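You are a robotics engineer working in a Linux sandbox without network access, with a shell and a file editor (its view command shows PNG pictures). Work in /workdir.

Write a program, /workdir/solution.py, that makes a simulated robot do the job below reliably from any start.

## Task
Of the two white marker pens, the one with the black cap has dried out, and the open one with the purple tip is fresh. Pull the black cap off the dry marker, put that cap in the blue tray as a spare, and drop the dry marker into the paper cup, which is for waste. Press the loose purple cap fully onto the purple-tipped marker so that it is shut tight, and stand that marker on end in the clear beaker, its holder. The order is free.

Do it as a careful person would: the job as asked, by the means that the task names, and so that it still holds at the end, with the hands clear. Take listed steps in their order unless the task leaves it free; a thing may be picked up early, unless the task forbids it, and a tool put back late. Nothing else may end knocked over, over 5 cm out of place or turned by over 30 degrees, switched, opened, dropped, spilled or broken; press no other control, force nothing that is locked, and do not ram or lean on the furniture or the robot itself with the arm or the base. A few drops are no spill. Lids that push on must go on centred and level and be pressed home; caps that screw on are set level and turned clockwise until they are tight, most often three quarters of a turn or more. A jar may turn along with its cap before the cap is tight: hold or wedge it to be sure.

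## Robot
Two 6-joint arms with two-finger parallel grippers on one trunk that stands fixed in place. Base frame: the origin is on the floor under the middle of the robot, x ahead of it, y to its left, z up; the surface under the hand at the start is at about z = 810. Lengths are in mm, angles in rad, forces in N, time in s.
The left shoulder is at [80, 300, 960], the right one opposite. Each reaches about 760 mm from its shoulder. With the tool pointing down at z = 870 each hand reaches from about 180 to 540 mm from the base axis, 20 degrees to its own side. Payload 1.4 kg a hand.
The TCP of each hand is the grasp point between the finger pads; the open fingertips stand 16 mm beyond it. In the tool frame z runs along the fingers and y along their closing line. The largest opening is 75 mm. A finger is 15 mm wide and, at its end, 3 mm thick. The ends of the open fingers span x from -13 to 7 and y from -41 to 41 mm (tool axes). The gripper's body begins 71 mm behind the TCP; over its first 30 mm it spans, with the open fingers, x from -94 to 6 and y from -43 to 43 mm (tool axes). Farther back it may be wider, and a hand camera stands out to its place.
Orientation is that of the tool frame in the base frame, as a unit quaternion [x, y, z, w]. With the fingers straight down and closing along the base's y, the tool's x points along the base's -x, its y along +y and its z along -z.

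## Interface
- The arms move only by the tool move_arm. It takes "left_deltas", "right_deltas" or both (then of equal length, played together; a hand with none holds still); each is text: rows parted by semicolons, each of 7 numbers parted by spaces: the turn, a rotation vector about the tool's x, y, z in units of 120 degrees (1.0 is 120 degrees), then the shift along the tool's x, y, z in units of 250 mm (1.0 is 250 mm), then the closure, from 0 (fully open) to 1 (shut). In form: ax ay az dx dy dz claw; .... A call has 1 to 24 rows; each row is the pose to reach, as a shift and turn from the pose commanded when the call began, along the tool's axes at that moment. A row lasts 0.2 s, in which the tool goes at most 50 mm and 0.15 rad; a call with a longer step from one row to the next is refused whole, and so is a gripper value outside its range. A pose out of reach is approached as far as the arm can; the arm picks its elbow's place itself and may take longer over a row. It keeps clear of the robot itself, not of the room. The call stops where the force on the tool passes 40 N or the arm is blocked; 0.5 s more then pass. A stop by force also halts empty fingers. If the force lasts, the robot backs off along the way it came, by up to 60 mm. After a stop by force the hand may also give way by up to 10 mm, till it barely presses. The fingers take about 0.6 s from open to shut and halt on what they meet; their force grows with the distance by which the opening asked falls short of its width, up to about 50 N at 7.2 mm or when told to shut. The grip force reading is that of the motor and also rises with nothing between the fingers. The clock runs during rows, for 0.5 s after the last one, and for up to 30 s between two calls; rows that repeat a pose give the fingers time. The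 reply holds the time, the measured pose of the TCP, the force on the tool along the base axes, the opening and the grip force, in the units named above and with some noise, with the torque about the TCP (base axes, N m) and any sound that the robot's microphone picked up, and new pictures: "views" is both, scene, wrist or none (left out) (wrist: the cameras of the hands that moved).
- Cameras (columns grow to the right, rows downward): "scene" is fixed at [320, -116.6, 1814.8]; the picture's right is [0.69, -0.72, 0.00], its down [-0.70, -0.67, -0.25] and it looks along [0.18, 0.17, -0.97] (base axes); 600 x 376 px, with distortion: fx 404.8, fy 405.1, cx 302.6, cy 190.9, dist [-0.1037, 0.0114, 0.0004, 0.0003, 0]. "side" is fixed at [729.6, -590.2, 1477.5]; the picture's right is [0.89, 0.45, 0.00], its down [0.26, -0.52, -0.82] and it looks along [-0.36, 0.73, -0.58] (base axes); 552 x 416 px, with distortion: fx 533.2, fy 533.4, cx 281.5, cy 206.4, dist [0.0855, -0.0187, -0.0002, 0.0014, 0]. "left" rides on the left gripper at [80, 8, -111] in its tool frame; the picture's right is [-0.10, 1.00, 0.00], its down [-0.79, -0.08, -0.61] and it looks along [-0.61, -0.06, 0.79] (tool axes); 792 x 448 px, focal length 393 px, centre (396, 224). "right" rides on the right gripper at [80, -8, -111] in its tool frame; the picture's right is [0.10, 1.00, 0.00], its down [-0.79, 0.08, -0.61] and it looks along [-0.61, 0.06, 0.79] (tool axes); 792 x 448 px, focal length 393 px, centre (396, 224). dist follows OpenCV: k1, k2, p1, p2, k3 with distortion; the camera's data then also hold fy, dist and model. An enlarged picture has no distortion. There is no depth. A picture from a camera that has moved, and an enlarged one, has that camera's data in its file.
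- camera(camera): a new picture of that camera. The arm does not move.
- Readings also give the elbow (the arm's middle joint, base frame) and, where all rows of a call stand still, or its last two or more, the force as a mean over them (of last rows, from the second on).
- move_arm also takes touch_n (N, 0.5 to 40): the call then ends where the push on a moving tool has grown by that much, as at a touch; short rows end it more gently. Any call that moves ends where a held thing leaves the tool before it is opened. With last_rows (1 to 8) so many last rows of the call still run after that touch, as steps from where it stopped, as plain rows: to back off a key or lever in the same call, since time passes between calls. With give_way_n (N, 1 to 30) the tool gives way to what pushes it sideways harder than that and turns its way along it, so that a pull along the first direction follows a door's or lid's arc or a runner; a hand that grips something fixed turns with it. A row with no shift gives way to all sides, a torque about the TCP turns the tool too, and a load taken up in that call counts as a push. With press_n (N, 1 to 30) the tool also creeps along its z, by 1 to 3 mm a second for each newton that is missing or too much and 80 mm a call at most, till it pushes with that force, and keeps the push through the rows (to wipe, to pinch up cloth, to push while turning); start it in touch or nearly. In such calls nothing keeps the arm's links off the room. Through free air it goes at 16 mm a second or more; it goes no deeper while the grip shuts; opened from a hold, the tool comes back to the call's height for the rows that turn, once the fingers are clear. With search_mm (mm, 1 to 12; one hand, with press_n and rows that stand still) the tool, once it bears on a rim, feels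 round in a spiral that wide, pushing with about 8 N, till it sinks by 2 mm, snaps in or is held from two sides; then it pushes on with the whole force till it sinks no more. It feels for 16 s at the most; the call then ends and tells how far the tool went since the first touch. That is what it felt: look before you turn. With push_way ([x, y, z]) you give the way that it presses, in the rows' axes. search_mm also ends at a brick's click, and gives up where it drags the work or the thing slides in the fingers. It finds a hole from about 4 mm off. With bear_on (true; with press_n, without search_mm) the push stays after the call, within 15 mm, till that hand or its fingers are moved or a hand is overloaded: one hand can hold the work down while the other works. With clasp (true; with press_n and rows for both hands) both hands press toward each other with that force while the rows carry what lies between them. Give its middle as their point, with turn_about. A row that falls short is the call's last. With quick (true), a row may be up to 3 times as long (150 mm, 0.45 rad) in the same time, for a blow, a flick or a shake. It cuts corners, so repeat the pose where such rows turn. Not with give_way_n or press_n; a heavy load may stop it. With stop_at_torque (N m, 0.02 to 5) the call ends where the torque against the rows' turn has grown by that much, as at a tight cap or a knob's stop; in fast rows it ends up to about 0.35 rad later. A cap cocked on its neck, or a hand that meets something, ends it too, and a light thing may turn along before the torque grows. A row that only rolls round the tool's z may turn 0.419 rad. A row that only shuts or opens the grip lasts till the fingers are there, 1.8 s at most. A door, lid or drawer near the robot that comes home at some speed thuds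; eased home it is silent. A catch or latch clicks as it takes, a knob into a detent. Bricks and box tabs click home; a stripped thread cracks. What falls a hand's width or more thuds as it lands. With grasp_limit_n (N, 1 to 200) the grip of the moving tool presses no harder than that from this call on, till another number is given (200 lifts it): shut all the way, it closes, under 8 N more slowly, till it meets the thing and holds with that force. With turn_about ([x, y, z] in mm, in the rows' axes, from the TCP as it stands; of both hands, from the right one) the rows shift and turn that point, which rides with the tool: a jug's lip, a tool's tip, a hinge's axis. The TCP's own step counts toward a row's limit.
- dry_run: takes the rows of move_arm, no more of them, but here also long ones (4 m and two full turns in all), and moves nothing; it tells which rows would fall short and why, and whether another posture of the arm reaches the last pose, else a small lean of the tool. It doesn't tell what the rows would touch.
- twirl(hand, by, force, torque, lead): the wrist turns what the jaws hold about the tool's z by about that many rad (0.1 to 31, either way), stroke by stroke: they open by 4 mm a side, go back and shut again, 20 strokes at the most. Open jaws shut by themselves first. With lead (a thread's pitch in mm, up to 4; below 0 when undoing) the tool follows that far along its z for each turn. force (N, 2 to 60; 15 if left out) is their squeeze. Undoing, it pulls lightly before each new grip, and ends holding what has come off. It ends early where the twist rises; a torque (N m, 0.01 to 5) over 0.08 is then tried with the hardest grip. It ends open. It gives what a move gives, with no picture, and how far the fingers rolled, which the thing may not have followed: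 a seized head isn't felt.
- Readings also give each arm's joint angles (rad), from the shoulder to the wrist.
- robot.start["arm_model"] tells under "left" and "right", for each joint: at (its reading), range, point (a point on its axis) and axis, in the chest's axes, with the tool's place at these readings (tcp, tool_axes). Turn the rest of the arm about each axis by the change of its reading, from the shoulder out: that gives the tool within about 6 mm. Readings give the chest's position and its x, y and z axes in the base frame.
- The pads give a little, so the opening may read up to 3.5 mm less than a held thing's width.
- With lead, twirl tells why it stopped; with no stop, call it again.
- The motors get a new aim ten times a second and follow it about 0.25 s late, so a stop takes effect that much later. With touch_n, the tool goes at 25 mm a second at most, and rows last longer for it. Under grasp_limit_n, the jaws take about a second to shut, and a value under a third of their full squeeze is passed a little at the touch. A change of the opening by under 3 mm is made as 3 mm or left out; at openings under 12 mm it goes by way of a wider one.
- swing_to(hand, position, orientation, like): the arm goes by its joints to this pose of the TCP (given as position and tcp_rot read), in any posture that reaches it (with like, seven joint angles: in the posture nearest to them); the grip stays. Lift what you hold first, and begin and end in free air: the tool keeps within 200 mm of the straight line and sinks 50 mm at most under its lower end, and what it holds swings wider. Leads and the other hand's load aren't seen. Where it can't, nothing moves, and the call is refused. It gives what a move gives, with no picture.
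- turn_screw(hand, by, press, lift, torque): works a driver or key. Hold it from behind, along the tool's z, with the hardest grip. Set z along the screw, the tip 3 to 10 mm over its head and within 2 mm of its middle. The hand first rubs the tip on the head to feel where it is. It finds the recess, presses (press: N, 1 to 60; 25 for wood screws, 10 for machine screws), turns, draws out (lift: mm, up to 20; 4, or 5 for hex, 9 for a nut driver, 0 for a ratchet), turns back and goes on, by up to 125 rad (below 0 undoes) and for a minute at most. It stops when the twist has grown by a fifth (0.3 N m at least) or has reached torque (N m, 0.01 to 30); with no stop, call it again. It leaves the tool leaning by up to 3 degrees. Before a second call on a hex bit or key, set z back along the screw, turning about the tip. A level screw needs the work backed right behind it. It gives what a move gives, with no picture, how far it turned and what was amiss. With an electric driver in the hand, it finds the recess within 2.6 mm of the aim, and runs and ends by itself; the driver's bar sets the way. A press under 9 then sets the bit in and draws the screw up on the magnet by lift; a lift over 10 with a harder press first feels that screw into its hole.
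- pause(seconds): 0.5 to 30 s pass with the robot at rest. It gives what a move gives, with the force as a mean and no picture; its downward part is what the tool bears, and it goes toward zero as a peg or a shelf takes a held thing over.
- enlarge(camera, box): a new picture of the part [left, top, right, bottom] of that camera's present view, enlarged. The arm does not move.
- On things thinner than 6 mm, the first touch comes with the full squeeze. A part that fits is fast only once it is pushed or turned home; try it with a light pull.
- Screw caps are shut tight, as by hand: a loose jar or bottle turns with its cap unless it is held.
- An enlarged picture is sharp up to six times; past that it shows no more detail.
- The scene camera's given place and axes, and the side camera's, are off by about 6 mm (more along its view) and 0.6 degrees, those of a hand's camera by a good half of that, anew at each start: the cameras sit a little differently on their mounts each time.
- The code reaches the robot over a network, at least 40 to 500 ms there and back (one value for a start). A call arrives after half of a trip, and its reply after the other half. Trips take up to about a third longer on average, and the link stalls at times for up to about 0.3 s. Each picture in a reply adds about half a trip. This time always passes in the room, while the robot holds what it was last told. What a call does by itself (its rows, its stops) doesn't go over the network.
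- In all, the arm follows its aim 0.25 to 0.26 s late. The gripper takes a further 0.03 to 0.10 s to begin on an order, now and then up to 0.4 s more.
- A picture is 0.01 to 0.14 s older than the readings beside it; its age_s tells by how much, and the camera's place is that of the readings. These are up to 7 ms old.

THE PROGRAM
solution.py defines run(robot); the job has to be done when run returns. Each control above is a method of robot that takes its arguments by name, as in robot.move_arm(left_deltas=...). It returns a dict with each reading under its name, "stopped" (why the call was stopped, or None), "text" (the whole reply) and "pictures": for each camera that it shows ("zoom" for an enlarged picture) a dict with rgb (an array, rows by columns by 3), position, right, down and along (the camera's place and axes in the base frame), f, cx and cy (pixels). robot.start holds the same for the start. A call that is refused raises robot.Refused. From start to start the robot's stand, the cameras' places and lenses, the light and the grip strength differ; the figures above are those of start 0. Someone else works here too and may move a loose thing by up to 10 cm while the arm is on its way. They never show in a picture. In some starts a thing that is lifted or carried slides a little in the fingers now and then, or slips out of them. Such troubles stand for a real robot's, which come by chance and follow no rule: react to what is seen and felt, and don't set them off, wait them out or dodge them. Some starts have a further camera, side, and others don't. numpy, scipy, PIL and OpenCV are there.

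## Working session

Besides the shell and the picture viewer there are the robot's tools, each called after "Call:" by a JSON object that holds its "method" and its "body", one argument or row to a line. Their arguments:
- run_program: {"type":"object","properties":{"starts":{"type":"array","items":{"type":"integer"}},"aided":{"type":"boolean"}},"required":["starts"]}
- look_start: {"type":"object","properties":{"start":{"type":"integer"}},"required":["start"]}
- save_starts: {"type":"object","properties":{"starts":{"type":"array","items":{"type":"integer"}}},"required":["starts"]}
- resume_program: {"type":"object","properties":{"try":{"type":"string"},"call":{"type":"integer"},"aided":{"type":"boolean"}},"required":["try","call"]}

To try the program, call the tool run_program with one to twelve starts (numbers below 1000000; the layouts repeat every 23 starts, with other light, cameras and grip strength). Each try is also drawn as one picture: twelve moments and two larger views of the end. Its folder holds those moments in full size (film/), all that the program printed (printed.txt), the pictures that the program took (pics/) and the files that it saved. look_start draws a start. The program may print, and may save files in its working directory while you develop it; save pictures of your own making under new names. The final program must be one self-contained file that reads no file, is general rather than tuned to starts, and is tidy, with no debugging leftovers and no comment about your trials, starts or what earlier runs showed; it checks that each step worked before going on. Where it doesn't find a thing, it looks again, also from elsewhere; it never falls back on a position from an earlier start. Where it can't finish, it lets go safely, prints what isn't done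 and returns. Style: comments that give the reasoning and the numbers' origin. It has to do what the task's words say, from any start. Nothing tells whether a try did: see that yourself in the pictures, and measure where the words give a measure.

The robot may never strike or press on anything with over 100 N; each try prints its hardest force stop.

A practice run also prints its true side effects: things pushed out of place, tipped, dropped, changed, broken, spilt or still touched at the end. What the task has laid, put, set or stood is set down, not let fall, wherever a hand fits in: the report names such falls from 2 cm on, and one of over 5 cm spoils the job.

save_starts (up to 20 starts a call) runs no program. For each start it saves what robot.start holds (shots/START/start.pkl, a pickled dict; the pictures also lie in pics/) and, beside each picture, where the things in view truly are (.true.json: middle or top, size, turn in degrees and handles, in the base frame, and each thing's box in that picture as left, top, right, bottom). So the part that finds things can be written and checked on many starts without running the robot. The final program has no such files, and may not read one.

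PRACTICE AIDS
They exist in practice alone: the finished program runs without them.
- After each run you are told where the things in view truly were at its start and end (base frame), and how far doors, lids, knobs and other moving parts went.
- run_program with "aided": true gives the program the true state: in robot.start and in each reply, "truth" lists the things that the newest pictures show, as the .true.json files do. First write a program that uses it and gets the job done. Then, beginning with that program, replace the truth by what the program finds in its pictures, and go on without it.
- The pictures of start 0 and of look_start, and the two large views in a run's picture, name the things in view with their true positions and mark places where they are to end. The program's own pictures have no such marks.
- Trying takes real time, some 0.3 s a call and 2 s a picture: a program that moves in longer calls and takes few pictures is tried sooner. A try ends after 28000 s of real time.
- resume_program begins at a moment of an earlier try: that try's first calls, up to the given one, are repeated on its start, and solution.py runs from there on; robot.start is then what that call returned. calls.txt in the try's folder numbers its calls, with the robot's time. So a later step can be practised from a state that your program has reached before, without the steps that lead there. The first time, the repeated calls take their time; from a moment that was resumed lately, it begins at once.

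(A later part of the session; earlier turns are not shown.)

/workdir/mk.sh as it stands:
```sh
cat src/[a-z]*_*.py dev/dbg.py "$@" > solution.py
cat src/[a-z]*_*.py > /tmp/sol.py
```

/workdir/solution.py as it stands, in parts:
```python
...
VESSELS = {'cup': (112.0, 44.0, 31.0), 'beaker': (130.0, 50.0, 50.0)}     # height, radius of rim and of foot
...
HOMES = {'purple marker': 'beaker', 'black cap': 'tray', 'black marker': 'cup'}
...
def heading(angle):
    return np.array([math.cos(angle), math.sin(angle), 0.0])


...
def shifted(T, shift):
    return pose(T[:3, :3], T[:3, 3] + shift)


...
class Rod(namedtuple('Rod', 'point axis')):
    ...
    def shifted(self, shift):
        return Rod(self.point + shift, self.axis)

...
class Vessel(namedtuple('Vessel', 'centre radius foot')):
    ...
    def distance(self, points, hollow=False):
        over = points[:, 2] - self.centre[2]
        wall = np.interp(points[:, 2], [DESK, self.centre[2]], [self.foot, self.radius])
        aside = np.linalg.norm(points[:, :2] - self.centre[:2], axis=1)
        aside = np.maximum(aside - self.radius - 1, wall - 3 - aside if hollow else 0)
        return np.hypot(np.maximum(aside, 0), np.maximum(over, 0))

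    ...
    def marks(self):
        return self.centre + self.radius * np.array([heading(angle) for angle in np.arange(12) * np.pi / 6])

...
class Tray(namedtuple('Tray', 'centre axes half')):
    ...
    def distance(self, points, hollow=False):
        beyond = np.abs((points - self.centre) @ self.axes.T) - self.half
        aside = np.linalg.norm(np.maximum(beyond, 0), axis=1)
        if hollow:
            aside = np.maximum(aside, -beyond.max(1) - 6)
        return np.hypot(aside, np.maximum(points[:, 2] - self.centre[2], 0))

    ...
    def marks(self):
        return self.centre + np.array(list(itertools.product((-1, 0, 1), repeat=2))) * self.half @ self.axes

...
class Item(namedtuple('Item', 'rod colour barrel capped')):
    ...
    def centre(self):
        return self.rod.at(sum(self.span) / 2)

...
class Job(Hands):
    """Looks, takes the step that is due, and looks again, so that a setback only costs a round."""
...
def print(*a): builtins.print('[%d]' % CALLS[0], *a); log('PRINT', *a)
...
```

```bash
cd /workdir && cat dev/chaos.py dev/truth.py dev/slide.py; cat src/b_vision.py src/c_survey.py
```

```text
CH = {}
_play = Body.play
def _play2(self, paths):
    rng = CH.setdefault('rng', np.random.default_rng(int(self.cameras['scene']['rgb'].sum())))
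    arm, path = next(iter(paths.items()))
    if len(paths) == 1 and arm.held and len(path) > 9 and CH.get('in_travel') and CH.get('n', 0) < 3 and CH.get(arm.held.name, 0) < 2 and rng.random() < 0.35:
        k = int(rng.integers(2, len(path) - 1)); CH['n'] = CH.get('n', 0) + 1; CH[arm.held.name] = CH.get(arm.held.name, 0) + 1
        _play(self, {arm: path[:k]})
        print('CHAOS drop', brief(arm.held.name), arm.held.capped, arm.carried().centre.round(), arm.carried().rod.axis.round(1))
        for opening in (45, 45, 0):
            arm.opening = opening; _play(self, {arm: [arm.command] * 3})
        log('   gap', arm.gap); tell(self, 'slip'); self.check_grips()
        return _play(self, {arm: path[k:]})
    return _play(self, paths)
Body.play = _play2
_travel = Body.travel
def _travel2(self, *a, **k):
    CH['in_travel'] = 1
    try: return _travel(self, *a, **k)
    finally: CH['in_travel'] = 0
Body.travel = _travel2
Job.ROUNDS = 24

def true_items(body):
    TRUTH['t'] = None
    body.call('camera', camera='scene')
    t = TRUTH['t'] or []
    t = t['things'] if isinstance(t, dict) else t
    return [(x['name'], np.array(x['centre'], float), x.get('yaw'), x.get('tilt')) for x in t if 'marker' in x['name']]
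def tell(body, tag):
    items = true_items(body)
    for arm in body.arms:
        if arm.held and items:
            it = arm.carried(); c = it.rod.at(-31.5 if it.barrel else CAP / 2)
            n, p, yaw, tilt = min([x for x in items if (x[0] == 'marker') == it.barrel] or items, key=lambda x: np.linalg.norm(x[1] - c))
            R = arm.pose[:3, :3]
            s = '   TRUE %s %s %s: off(tool) %s tilt believed %.0f true %s' % (tag, arm.name, it.name, ((p - c) @ R).round(1), np.degrees(math.acos(min(1, abs(it.rod.axis[2])))), tilt)
            if it.barrel and it.capped:
                q = min([x[1] for x in items if x[0] == 'marker cap'] or [p + 1], key=lambda q: np.linalg.norm(q - it.rod.at(CAP / 2)))
                s += ' cap off %s len %.1f axis true %s believed %s' % (((q - it.rod.at(CAP / 2)) @ R).round(1), np.linalg.norm(q - p), (unit(q - p) @ R).round(2), arm.held.rod.axis.round(2))
            log(s)
    if not any(a.held for a in body.arms) or tag == 'slip': log('   TRUE', tag, [(n[6:], p.round().tolist(), y, t) for n, p, y, t in items])
def after(name, before=False):
    f = getattr(Job, name)
    def g(self, *a, **k):
        if before: tell(self.body, 'before ' + name)
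        r = f(self, *a, **k); tell(self.body, name); return r
    setattr(Job, name, g)
after('pick'); after('locate_held', True); after('deliver'); after('shut'); after('uncap'); after('put_aside')

BOX = {}
_play3 = Body.play
def _play4(self, paths):
    try: _play3(self, paths)
    finally:
        for arm in paths:
            if not arm.held: BOX.pop(arm.name, None); continue
            if len(paths) == 2 or len(paths[arm]) < 3 and arm.name in BOX: continue
            TRUTH['t'] = None
            self.call('camera', camera=arm.name)
            t = TRUTH['t'] or []
            t = t['things'] if isinstance(t, dict) else t
            kind = 'marker cap' if (arm.held.by_cap or not arm.held.barrel) else 'marker'
            t = [x for x in t if x['name'] == kind]
            if not t: log('   BOX none'); continue
            it = arm.carried(); c = it.rod.at(-31.5 if kind == 'marker' else CAP / 2)
            x = min(t, key=lambda x: np.linalg.norm(x['centre'] - c))
            box = x.get('box') or x.get('boxes')
            log('   BOX', arm.name, it.name, box, 'gap', arm.gap, 'off', ((x['centre'] - c) @ arm.pose[:3, :3]).round(0), 'tilt %.0f/%s' % (np.degrees(math.acos(np.clip(it.rod.axis[2], -1, 1))), x.get('tilt')), 'g', (-arm.pose[2, :3]).round(1))
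            BOX[arm.name] = box
Body.play = _play4
Job.ROUNDS = 40
# ---------------------------------------------------------------- pictures

def project(pic, points):
    d = np.asarray(points, float) - pic['position']
    depth = np.maximum(d @ pic['along'], 1.0)
    x, y = d @ pic['right'] / depth, d @ pic['down'] / depth
    if pic.get('dist') is not None:
        k1, k2, p1, p2, k3 = pic['dist']
        r2 = np.minimum(x * x + y * y, 2.0)       # the lens model folds back far outside the picture
        k = 1 + r2 * (k1 + r2 * (k2 + r2 * k3))
        x, y = (x * k + 2 * p1 * x * y + p2 * (r2 + 2 * x * x),
                y * k + p1 * (r2 + 2 * y * y) + 2 * p2 * x * y)
    return np.stack([pic['cx'] + pic['f'] * x, pic['cy'] + pic.get('fy', pic['f']) * y], -1)


def camera_pose(pic):
    return pose(np.column_stack([pic['right'], pic['down'], pic['along']]), pic['position'])


def mounted(pic, C):
    """A picture, or a camera's data, with the camera at the pose C."""
    return {**pic, 'right': C[:3, 0], 'down': C[:3, 1], 'along': C[:3, 2], 'position': C[:3, 3]}


def in_picture(pic, points, border=2):
    u = project(pic, points)
    h, w = pic['rgb'].shape[:2]
    return (u[..., 0] > border) & (u[..., 0] < w - 1 - border) & (u[..., 1] > border) & (u[..., 1] < h - 1 - border)


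def sample(image, u):
    """Values of an image at an array of pixel places, interpolated."""
    u = np.asarray(u, np.float32)
    if u.ndim == 2:
        return sample(image, u[None])[0]
    return cv2.remap(image, u[..., 0], u[..., 1], cv2.INTER_LINEAR, borderMode=cv2.BORDER_REPLICATE)


def white_balance(rgb):
    """Gains for red, green and blue that make the desk, the largest bright surface in a picture, grey."""
    pixels = rgb.reshape(-1, 3).astype(np.float32)
    desk = np.median(pixels[pixels.sum(1) >= np.percentile(pixels.sum(1), 70)], 0) + 1
    return desk.mean() / desk


def colour_maps(rgb):
    """How white, black and purple each pixel is, whatever the light.

    White and black are log brightness, so that a step in them is a contrast; purple is the share
    by which green falls short of red and blue (about 0.5 on the cap, 0 on grey, below 0 on the tray).
    """
    r, g, b = np.moveaxis(rgb, -1, 0)
    grey = (r + g + b) / 3
    return {'white': np.log(grey + 30), 'black': -np.log(grey + 30),
            'purple': np.clip((np.minimum(r, b) - g) / (grey + 12), 0, 0.4)}


class View:
    """A picture redrawn as if the camera looked straight at one place, at a fixed scale there."""

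    def __init__(self, pic, centre, size, scale=4.0):
        self.pic, self.scale = pic, scale
        self.eye = np.asarray(pic['position'], float)
        distance = np.linalg.norm(centre - self.eye)
        right, down, along = frame(centre - self.eye, pic['right']).T
        half = size * scale / 2
        self.cam = dict(position=self.eye, right=right, down=down, along=along, f=scale * distance, cx=half, cy=half)
        steps = (np.arange(int(2 * half)) - half) / scale
        grid = centre + steps[None, :, None] * right + steps[:, None, None] * down
        surplus = pic['f'] / distance / scale
        rgb = pic['rgb']
        if surplus > 1.3:                         # average rather than skip pixels
            rgb = cv2.GaussianBlur(rgb, (0, 0), 0.4 * surplus)
        self.rgb = sample(rgb, project(pic, grid))
        self.maps = colour_maps(cv2.GaussianBlur(self.rgb, (0, 0), 1.0))

    def pixels(self, points):
        return project(self.cam, points)

    def shade(self, colour, points):
        return sample(self.maps[colour], self.pixels(points))


# ---------------------------------------------------------------- fitting markers and caps

# A shape is a list of cylinders along the axis. Their ends (-1, 1) stand free or butt on the next part.
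Part = namedtuple('Part', 'colour start stop radius free butting')
EDGE = {'white': 0.10, 'black': 0.35, 'purple': 0.12}     # step in a colour map that makes a clear edge


def cap_shape(colour):
    return [Part(colour, 0.0, CAP, RADIUS, (-1, 1), ())]


def marker_shape(colour, capped):
    barrel = Part('white', -BARREL, 0.0, RADIUS, (-1,), (1,))
    if capped:
        return [barrel, Part(colour, 0.0, CAP, RADIUS, (1,), (-1,))]
    return [barrel, Part(colour, 0.0, NECK - 1, NECK_RADIUS, (), (-1,)), Part(colour, NECK + 4, NIB, 1.7, (1,), ())]


class Outline:
    """Points on a shape's outline as one camera sees it, and their outward directions."""

    def __init__(self, shape, rod, eye):
        rows = []
        for part in shape:
            count = int(np.clip((part.stop - part.start) / 2, 3, 18))
            for s in np.linspace(part.start + 1.5, part.stop - 1.5, count):
                rows += [(s, part.radius, side * np.pi / 2, 0, part.colour) for side in (-1, 1)]
            for end in part.free + part.butting:
                s = part.stop if end > 0 else part.start
                # If the end's face shows, its far rim bounds the thing, otherwise its near rim.
                shows = end * rod.axis @ (eye - rod.at(s)) > 0
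                if shows and end in part.butting:     # hidden by the next part
                    continue
                middle = np.pi if shows else 0.0
                spread = np.linspace(-0.9, 0.9, 7) if part.radius > 3 else [0.0]
                rows += [(s, part.radius, middle + turn, end, part.colour) for turn in spread]
        self.s, self.radius, self.turn, self.end, self.colour = (np.array(c) for c in zip(*rows))
        self.eye = eye
        # Seen at a slant, a thin part hides behind a thick one.
        rays = self.points(rod)[:, None] - rod.point + np.outer(np.arange(2, 50, 1.5), unit(eye - rod.point))
        s = rays @ rod.axis
        r = np.linalg.norm(rays - s[..., None] * rod.axis, axis=-1)
        self.keep(~np.any([(s > part.start) & (s < part.stop) & (r < part.radius - 0.7) for part in shape], (0, 2)))

    def keep(self, mask):
        for name in ('s', 'radius', 'turn', 'end', 'colour'):
            setattr(self, name, getattr(self, name)[mask])

    def points(self, rod, swell=0.0, ds=0.0, dturn=0.0):
        towards = self.eye - rod.point
        towards = towards - (towards @ rod.axis) * rod.axis
        distance = np.linalg.norm(towards)
        near = towards / distance
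        radius = self.radius + swell
        grazing = np.sign(self.turn) * np.arccos(np.minimum(radius / distance, 0.9))
        turn = np.where(self.end == 0, grazing, self.turn) + dturn
        across = np.cos(turn)[:, None] * near + np.sin(turn)[:, None] * np.cross(rod.axis, near)
        return rod.at(self.s + ds + self.end * swell) + radius[:, None] * across

    def normals(self, view, rod):
        side = self.end == 0
        u = view.pixels(self.points(rod))
        along = view.pixels(self.points(rod, ds=side * 0.5, dturn=~side * 0.05)) - u
        n = np.stack([along[:, 1], -along[:, 0]], -1) / np.linalg.norm(along, axis=1)[:, None]
        inside = view.pixels(rod.at(self.s - self.end * 3.0))
        return n * np.sign(np.sum(n * (u - inside), 1))[:, None]

    def steps(self, view, u, n):
        """How much the part's colour falls off outwards at pixels u (outline point, any, 2); 1 is a clear edge."""
        out = np.zeros(u.shape[:2], np.float32)
        for colour in set(self.colour):
            k = self.colour == colour
            half = 0.6 * view.scale * n[k][:, None]
            out[k] = (sample(view.maps[colour], u[k] - half) - sample(view.maps[colour], u[k] + half)) / EDGE[colour]
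            if colour == 'white':                 # a barrel's shaded side may be darker than the desk
                out[k] = np.maximum(out[k], np.minimum(-0.5 * out[k], 0.6))
        return np.maximum(out, -0.3)


def hidden_by(points, eye, balls, slack):
    """Which points have one of the balls (centres, radii) within slack of their line of sight."""
    centres, radii = balls
    rays = points - eye
    length = np.linalg.norm(rays, axis=1)
    others = centres - eye
    along = (rays / length[:, None]) @ others.T
    aside2 = np.sum(others ** 2, 1) - along ** 2
    return ((aside2 < (radii + slack) ** 2) & (along > 35) & (along < length[:, None])).any(1)


# How far a guess may be off: reach is the farthest shift, height and tilt are the usual errors
# along and out of the plane across normal (the line of sight if None), yaw is the largest turn in it.
Doubt = namedtuple('Doubt', 'reach normal height tilt yaw')
Fit = namedtuple('Fit', 'rod quality')
CLEAR = 0.6                       # quality from which a fit is believed; wrong ones stay near 0.5 or under


def coarse_match(view, outline, guess, doubt):
    """Try all shifts, depths and turns within the doubt; the outline that meets most edges wins."""
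    step = 0.7 if doubt.reach < 12 else 1.0
    grid = np.arange(-doubt.reach, doubt.reach + step / 2, step)
    shifts = np.array([(a, b) for a in grid for b in grid if a * a + b * b <= doubt.reach ** 2])
    across = shifts @ np.array([view.cam['right'], view.cam['down']])
    middle = guess.at(outline.s.mean())
    sight = unit(middle - view.eye)
    distance = np.linalg.norm(middle - view.eye)
    near = doubt.height > 2                       # only then does the apparent size tell the depth
    depths = distance * np.array([-0.08, -0.04, 0, 0.04, 0.08]) if near else [0.0]
    lying = abs(guess.axis @ doubt.normal) < 0.9
    spin = doubt.normal if lying else sight
    yaws = np.linspace(-doubt.yaw, doubt.yaw, 2 * int(doubt.yaw / 0.055 + 0.5) + 1)
    tilts = (-doubt.tilt, 0, doubt.tilt) if near and lying and doubt.tilt > 0.04 else (0,)
    weight = np.where(outline.end == 0, 1.0, 2.0) * np.where(outline.colour == 'white', 1.0, 1.5)
    best, best_score = guess, -np.inf
    for depth, yaw, tilt in itertools.product(depths, yaws, tilts):
        R = rot(spin * yaw + np.cross(guess.axis, doubt.normal) * tilt)
        tried = Rod(middle + sight * depth + R @ (guess.point - middle), R @ guess.axis)
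        u = view.pixels(outline.points(tried))[:, None] + shifts * view.scale
        steps = outline.steps(view, u, outline.normals(view, tried))
        moves = across * (1 + depth / distance) + sight * depth
        score = weight @ np.minimum(steps, 1.5) / weight.sum() - 0.08 * np.sum(shifts ** 2, 1) / doubt.reach ** 2
        if near:
            score -= 0.015 * (moves @ doubt.normal / doubt.height) ** 2
        k = score.argmax()
        if score[k] > best_score:
            best, best_score = tried.shifted(moves[k] - sight * depth), score[k]
    if not near:                                  # back onto the known plane, along the line of sight
        sight = unit(best.at(outline.s.mean()) - view.eye)
        best = best.shifted(sight * ((middle - best.at(outline.s.mean())) @ doubt.normal) / (sight @ doubt.normal))
    return best


def fit_rod(view, shape, guess, doubt, blockers=None):
    """Fit a shape's outline to the edges in a view.

    Parts of the outline that the blockers (balls on the robot) hide are left out; quality is the
    share of the rest that lies on clear edges, with extra weight on the colour that fits worst.
    """
    outline = Outline(shape, guess, view.eye)
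    points = outline.points(guess)
    visible = in_picture(view.pic, points)
    if blockers is not None:
        visible &= ~hidden_by(points, view.eye, blockers, 4.0)
    if visible.sum() < 8:
        return Fit(guess, 0.0)
    outline.keep(visible)
    s_mid = outline.s.mean()
    if doubt.normal is None:
        sight = guess.at(s_mid) - view.eye
        doubt = doubt._replace(normal=unit(sight - (sight @ guess.axis) * guess.axis))
    known = doubt.normal
    rod = coarse_match(view, outline, guess, doubt)
    start, swell = rod, 0.0

    def varied(x):
        e1, e2, _ = frame(rod.axis, UP if abs(rod.axis[2]) < 0.9 else [1, 0, 0]).T
        axis = unit(rod.axis + x[3] * e1 + x[4] * e2)
        return Rod(rod.at(s_mid) + x[:3] - s_mid * axis, axis), swell + x[5]

    for window in (3.0, 2.0, 1.5, 1.0, 1.0):
        u, n = view.pixels(outline.points(rod, swell)), outline.normals(view, rod)
        offsets = np.arange(-window * view.scale, window * view.scale + 0.1, 0.5)
        steps = outline.steps(view, u[:, None] + offsets[None, :, None] * n[:, None], n)
        peak = (steps * np.exp(-0.5 * (offsets / (window * view.scale)) ** 2)).argmax(1)
        strength = steps[np.arange(len(u)), peak]
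        # The middle of the step's crest is steadier than its highest sample.
        crest = np.maximum(steps - 0.6 * strength[:, None], 0) * (np.abs(offsets - offsets[peak][:, None]) <= 0.8 * view.scale)
        edge = u + n * ((crest @ offsets) / (crest.sum(1) + 1e-6))[:, None]

        def misfit(x):
            r, sw = varied(x)
            miss = np.sum((view.pixels(outline.points(r, sw)) - edge) * n, 1) / view.scale
            moved = r.at(s_mid) - guess.at(s_mid)
            leaned = r.axis - guess.axis
            out_of_plane = leaned if abs(guess.axis @ known) > 0.9 else (leaned @ known) * known
            # Flat facets and blur change the apparent radius by some tenths of a mm: swell.
            priors = np.r_[moved @ known / doubt.height, out_of_plane / doubt.tilt, sw / 0.15,
                           (r.at(s_mid) - start.at(s_mid)) / 15, (r.axis - start.axis) / (doubt.yaw + 0.003)]
            return miss, priors

        miss, priors = misfit(np.zeros(6))
        deltas = [misfit(1e-3 * e) for e in np.eye(6)]
        weight = np.clip(strength, 0, 1) / (1 + (miss / (0.35 * window)) ** 2) / 0.5
        A = np.array([np.r_[(m - miss) * weight, p - priors] for m, p in deltas]).T / 1e-3
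        rod, swell = varied(np.linalg.lstsq(A, -np.r_[miss * weight, priors], rcond=None)[0])
    good = (strength > 0.5) & (np.abs(miss) < 0.8)
    shares = [good[outline.colour == colour].mean() for colour in set(outline.colour) if (outline.colour == colour).sum() > 5]
    return Fit(rod, float(good.mean() + min(shares, default=0.0)) / 2)


def right_way_round(view, rod):
    """A cap's Rod, reversed if need be: a dark groove runs round a cap 4.5 mm from its shut end."""
    def groove(rod):
        arc = RADIUS * np.array([heading(a) for a in np.linspace(-0.7, 0.7, 7)]) @ frame(rod.axis, view.eye - rod.point).T
        profile = view.shade('white', rod.at(np.arange(CAP - 8.5, CAP - 0.9, 0.25))[:, None] + arc).mean(1)
        return (np.minimum(profile[:-12], profile[12:]) - profile[6:-6]).max()

    return max(rod, rod.reversed(CAP), key=groove)


# ---------------------------------------------------------------- finding things from above

class Plan:
    """A picture redrawn as a map of one level plane; rows run along x, columns along y."""

    # All of the desk that the arms can reach.
    LOW, HIGH = (230.0, -620.0), (800.0, 700.0)

    def __init__(self, pic, height, cell=2.0, low=LOW, high=HIGH):
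        self.low, self.cell, self.height = np.array(low), cell, height
        x, y = np.meshgrid(np.arange(low[0], high[0], cell), np.arange(low[1], high[1], cell), indexing='ij')
        self.places = np.stack([x, y, np.full_like(x, height)], -1)
        self.rgb = sample(pic['rgb'], project(pic, self.places))
        self.seen = in_picture(pic, self.places)
        self.maps = colour_maps(self.rgb)

    def mean_over(self, image, axis, along, across):
        """At each place, the image's mean over a rectangle given in mm along and across an axis."""
        steps = np.arange(-96, 96.1, self.cell)
        x, y = np.meshgrid(steps, steps, indexing='ij')
        a, b = x * axis[0] + y * axis[1], y * axis[0] - x * axis[1]
        kernel = (np.clip(np.minimum(a - along[0], along[1] - a) / self.cell + 0.5, 0, 1)
                  * np.clip(np.minimum(b - across[0], across[1] - b) / self.cell + 0.5, 0, 1))
        return cv2.filter2D(image, -1, (kernel / kernel.sum()).astype(np.float32))

    def peaks(self, score, least, spacing, count):
        """Indices of the highest scores, at least spacing apart."""
        score = np.where(self.seen, score, -np.inf)
        found = []
        while len(found) < count and score.max() > least:
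            k = np.unravel_index(score.argmax(), score.shape)
            found.append(k)
            score[np.linalg.norm(self.places - self.places[k], axis=-1) < spacing] = -np.inf
        return found


def marker_candidates(pic, world):
    """Likely shoulders of lying markers by colour: a bar brighter than both flanks with a coloured end."""
    plan = Plan(pic, DESK + RADIUS)
    plan.seen &= world.covers(plan.places)
    white, purple = plan.maps['white'], plan.maps['purple']
    angles = np.arange(0, 2 * np.pi, deg(7.5))
    scores = {'purple': [], 'black': []}
    for angle in angles:
        axis = heading(angle)
        bar = np.inf
        for half in ((-86, -46), (-44, -4)):
            flanks = [plan.mean_over(white, axis, half, side) for side in ((-19, -12), (12, 19))]
            bar = np.minimum(bar, plan.mean_over(white, axis, half, (-5, 5)) - np.maximum(*flanks))
        neck = ((2, 15), (-4, 4))
        beside = np.minimum(*[plan.mean_over(white, axis, (2, 15), side) for side in ((-21, -14), (14, 21))])
        tint = plan.mean_over(purple, axis, *neck)
        dark = beside - plan.mean_over(white, axis, *neck) - 3 * tint
        for colour, end in (('purple', tint / 0.25), ('black', dark / 0.9)):
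            scores[colour].append(np.sqrt(np.clip(bar / 0.2 + 0.15, 0, 1.5) * np.clip(end, 0, 1.2)))
    found = {}
    for colour, stack in scores.items():
        stack = np.array(stack)
        found[colour] = [Rod(plan.places[k], heading(angles[stack[:, k[0], k[1]].argmax()]))
                         for k in plan.peaks(stack.max(0), 0.3, 25, 6)]
    return found


def spot_candidates(pic, colour, world):
    """Middles of small purple or black patches that could be a loose cap, the likeliest first."""
    plan = Plan(pic, DESK + 15)
    if colour == 'purple':
        strength = plan.maps['purple'] / 0.3
    else:
        # Darker than the surroundings by what is left when dark things up to 36 mm wide are closed over.
        bright = np.log(plan.rgb.max(-1) + 30)
        strength = (cv2.morphologyEx(bright, cv2.MORPH_CLOSE, disc(9)) - bright) / 0.9 - 4 * plan.maps['purple']
    labels, count = ndimage.label((strength > 0.55) & plan.seen & world.covers(plan.places))
    spots = []
    for k, box in enumerate(ndimage.find_objects(labels), 1):
        mask = labels[box] == k
        places = plan.places[box][mask]
        area = mask.sum() * plan.cell ** 2
        # A cap covers from 250 mm2 (end on) to 800 mm2 (side on), more when it touches a marker's tip.
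        if 150 < area < 1500 and np.ptp(places, axis=0).max() < 85:
            spots.append((strength[box][mask].mean() * min(area, 400), places.mean(0)))
    return [place for _, place in sorted(spots, key=lambda spot: -spot[0])]


def disc(radius):
    return cv2.getStructuringElement(cv2.MORPH_ELLIPSE, (2 * radius + 1, 2 * radius + 1))


def ring_score(plan, radius):
    """At each place, the share of a circle round it on which there is an edge that runs along it."""
    smooth = cv2.GaussianBlur(plan.maps['white'], (0, 0), 0.7)
    gx, gy = (cv2.Scharr(smooth, -1, *order) / 32 / plan.cell for order in ((0, 1), (1, 0)))
    weight = 1 / (gx * gx + gy * gy + 0.006 ** 2)          # faint edges count as much as strong ones
    steps = np.arange(-64, 64.1, plan.cell)
    x, y = np.meshgrid(steps, steps, indexing='ij')
    r = np.hypot(x, y) + 1e-6
    band = np.exp(-0.5 * ((r - radius) / 2.2) ** 2)
    band /= band.sum()
    # Doubled angles make the two flanks of a thin line agree and cancel out texture.
    return (cv2.filter2D((gx * gx - gy * gy) * weight, -1, (band * (x * x - y * y) / r ** 2).astype(np.float32))
            + cv2.filter2D(2 * gx * gy * weight, -1, (band * 2 * x * y / r ** 2).astype(np.float32)))


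def vessel_candidates(pic, name, old):
    """Likely middles of a vessel's rim, the likeliest first: a ring shows round them at both its rim's and its floor's height."""
    height, radius, foot = VESSELS[name]
    plan = Plan(pic, DESK + height)
    score = np.maximum(ring_score(plan, radius - 1), 0) * (ring_score(Plan(pic, DESK + FLOORS[name]), foot - 1) + 0.25)
    if old:                                       # it has most likely stayed, and has been moved by 100 mm at most
        score *= np.interp(np.linalg.norm(plan.places - old.centre, axis=-1), [6, 8, 120, 130], [2, 1, 1, 0])
    # An empty vessel in full view scores 0.24 or more; one that is partly hidden may still be at its old place.
    return [plan.places[k] for k in plan.peaks(score, 0.18, 30, 5)] + ([old.centre] if old else [])


def fit_rim(pic, guess, radius):
    """Middle of the ring nearest to guess, how clear it is, and how much warmer in hue it is inside than outside.

    The hue is taken from the darkest quarter of the inside, since glare has the colour of the lamps.
    """
    plan = Plan(pic, guess[2], 1.0, guess[:2] - 85, guess[:2] + 85)
    score = np.where(np.linalg.norm(plan.places - guess, axis=-1) < 14, ring_score(plan, radius - 1), -1)
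    k = np.unravel_index(score.argmax(), score.shape)
    r, white = np.linalg.norm(plan.places - plan.places[k], axis=-1), plan.maps['white']
    shaded = (r < radius - 4) & (white <= np.percentile(white[r < radius - 4], 25))
    warmth = np.log((plan.rgb[..., 0] + 10) / (plan.rgb[..., 2] + 10))
    return plan.places[k], score[k], np.median(warmth[shaded]) - np.median(warmth[(r > radius + 12) & (r < radius + 25)])


def is_blue(rgb):
    r, g, b = np.moveaxis(rgb, -1, 0)
    return (b - r > 0.45 * b) & (b - g > 0.22 * b) & (b > 25)


def find_tray(pic):
    """The largest strongly blue patch; its footprint is what looks blue at both the rim's and the desk's height."""
    blue = True
    for height in (DESK + 5, DESK + TRAY_HEIGHT):
        plan = Plan(pic, height, 3.0)
        blue = blue & is_blue(plan.rgb) & plan.seen
    labels, _ = ndimage.label(cv2.morphologyEx(blue.astype(np.uint8), cv2.MORPH_OPEN, disc(2)))
    sizes = np.bincount(labels.ravel(), minlength=2)[1:] * plan.cell ** 2
    if sizes.max() < 4000:                        # about a tenth of the tray
        return None
    places = plan.places[labels == sizes.argmax() + 1][:, :2].astype(np.float32)
    centre, size, turn = cv2.minAreaRect(places)
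    axes = np.array([heading(deg(turn)), heading(deg(turn + 90))])
    return Tray(np.array([*centre, plan.height]), axes, np.array(size) / 2 + 3)
```

```bash
cd /workdir && cp -r src src_v8 && cat > dev/stale.py <<'E'

ST = {}
_choices = Job.choices
def _choices2(self):
    rng = ST.setdefault('rng', np.random.default_rng(int(self.body.cameras['scene']['rgb'].sum())))
    things = self.world.things
    if not self.streak and ST.get('n', 0) < 4 and rng.random() < 0.55 and self.done != set(HOMES):
        for _ in range(50):
            names = [n for n in things for _ in range(4 if n in VESSELS else 1)]
            name = names[rng.integers(len(names))]
            new = things[name].shifted(rng.uniform(50, 100) * heading(rng.uniform(0, 2 * np.pi)))
            pts = new.marks() * [1, 1, 0] + [0, 0, 819]
            lo, hi = self.world.bounds
            if min(t.distance(pts).min() for n, t in things.items() if n != name) > 12 and pts[:, 0].min() > lo[0] - 50 and pts[:, 0].max() < hi[0] + 50 and pts[:, 1].min() > lo[1] - 25:
                ST['n'] = ST.get('n', 0) + 1
                print('STALE', name, things[name].centre.round(), 'believed at', new.centre.round())
                things[name] = new
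                if name in self.world.containers: self.world.containers[name] = new
                break
    return _choices(self)
Job.choices = _choices2
Job.ROUNDS = 30
E
sh mk.sh dev/stale.py; tail -3 solution.py
```

```text
    return _choices(self)
Job.choices = _choices2
Job.ROUNDS = 30
```

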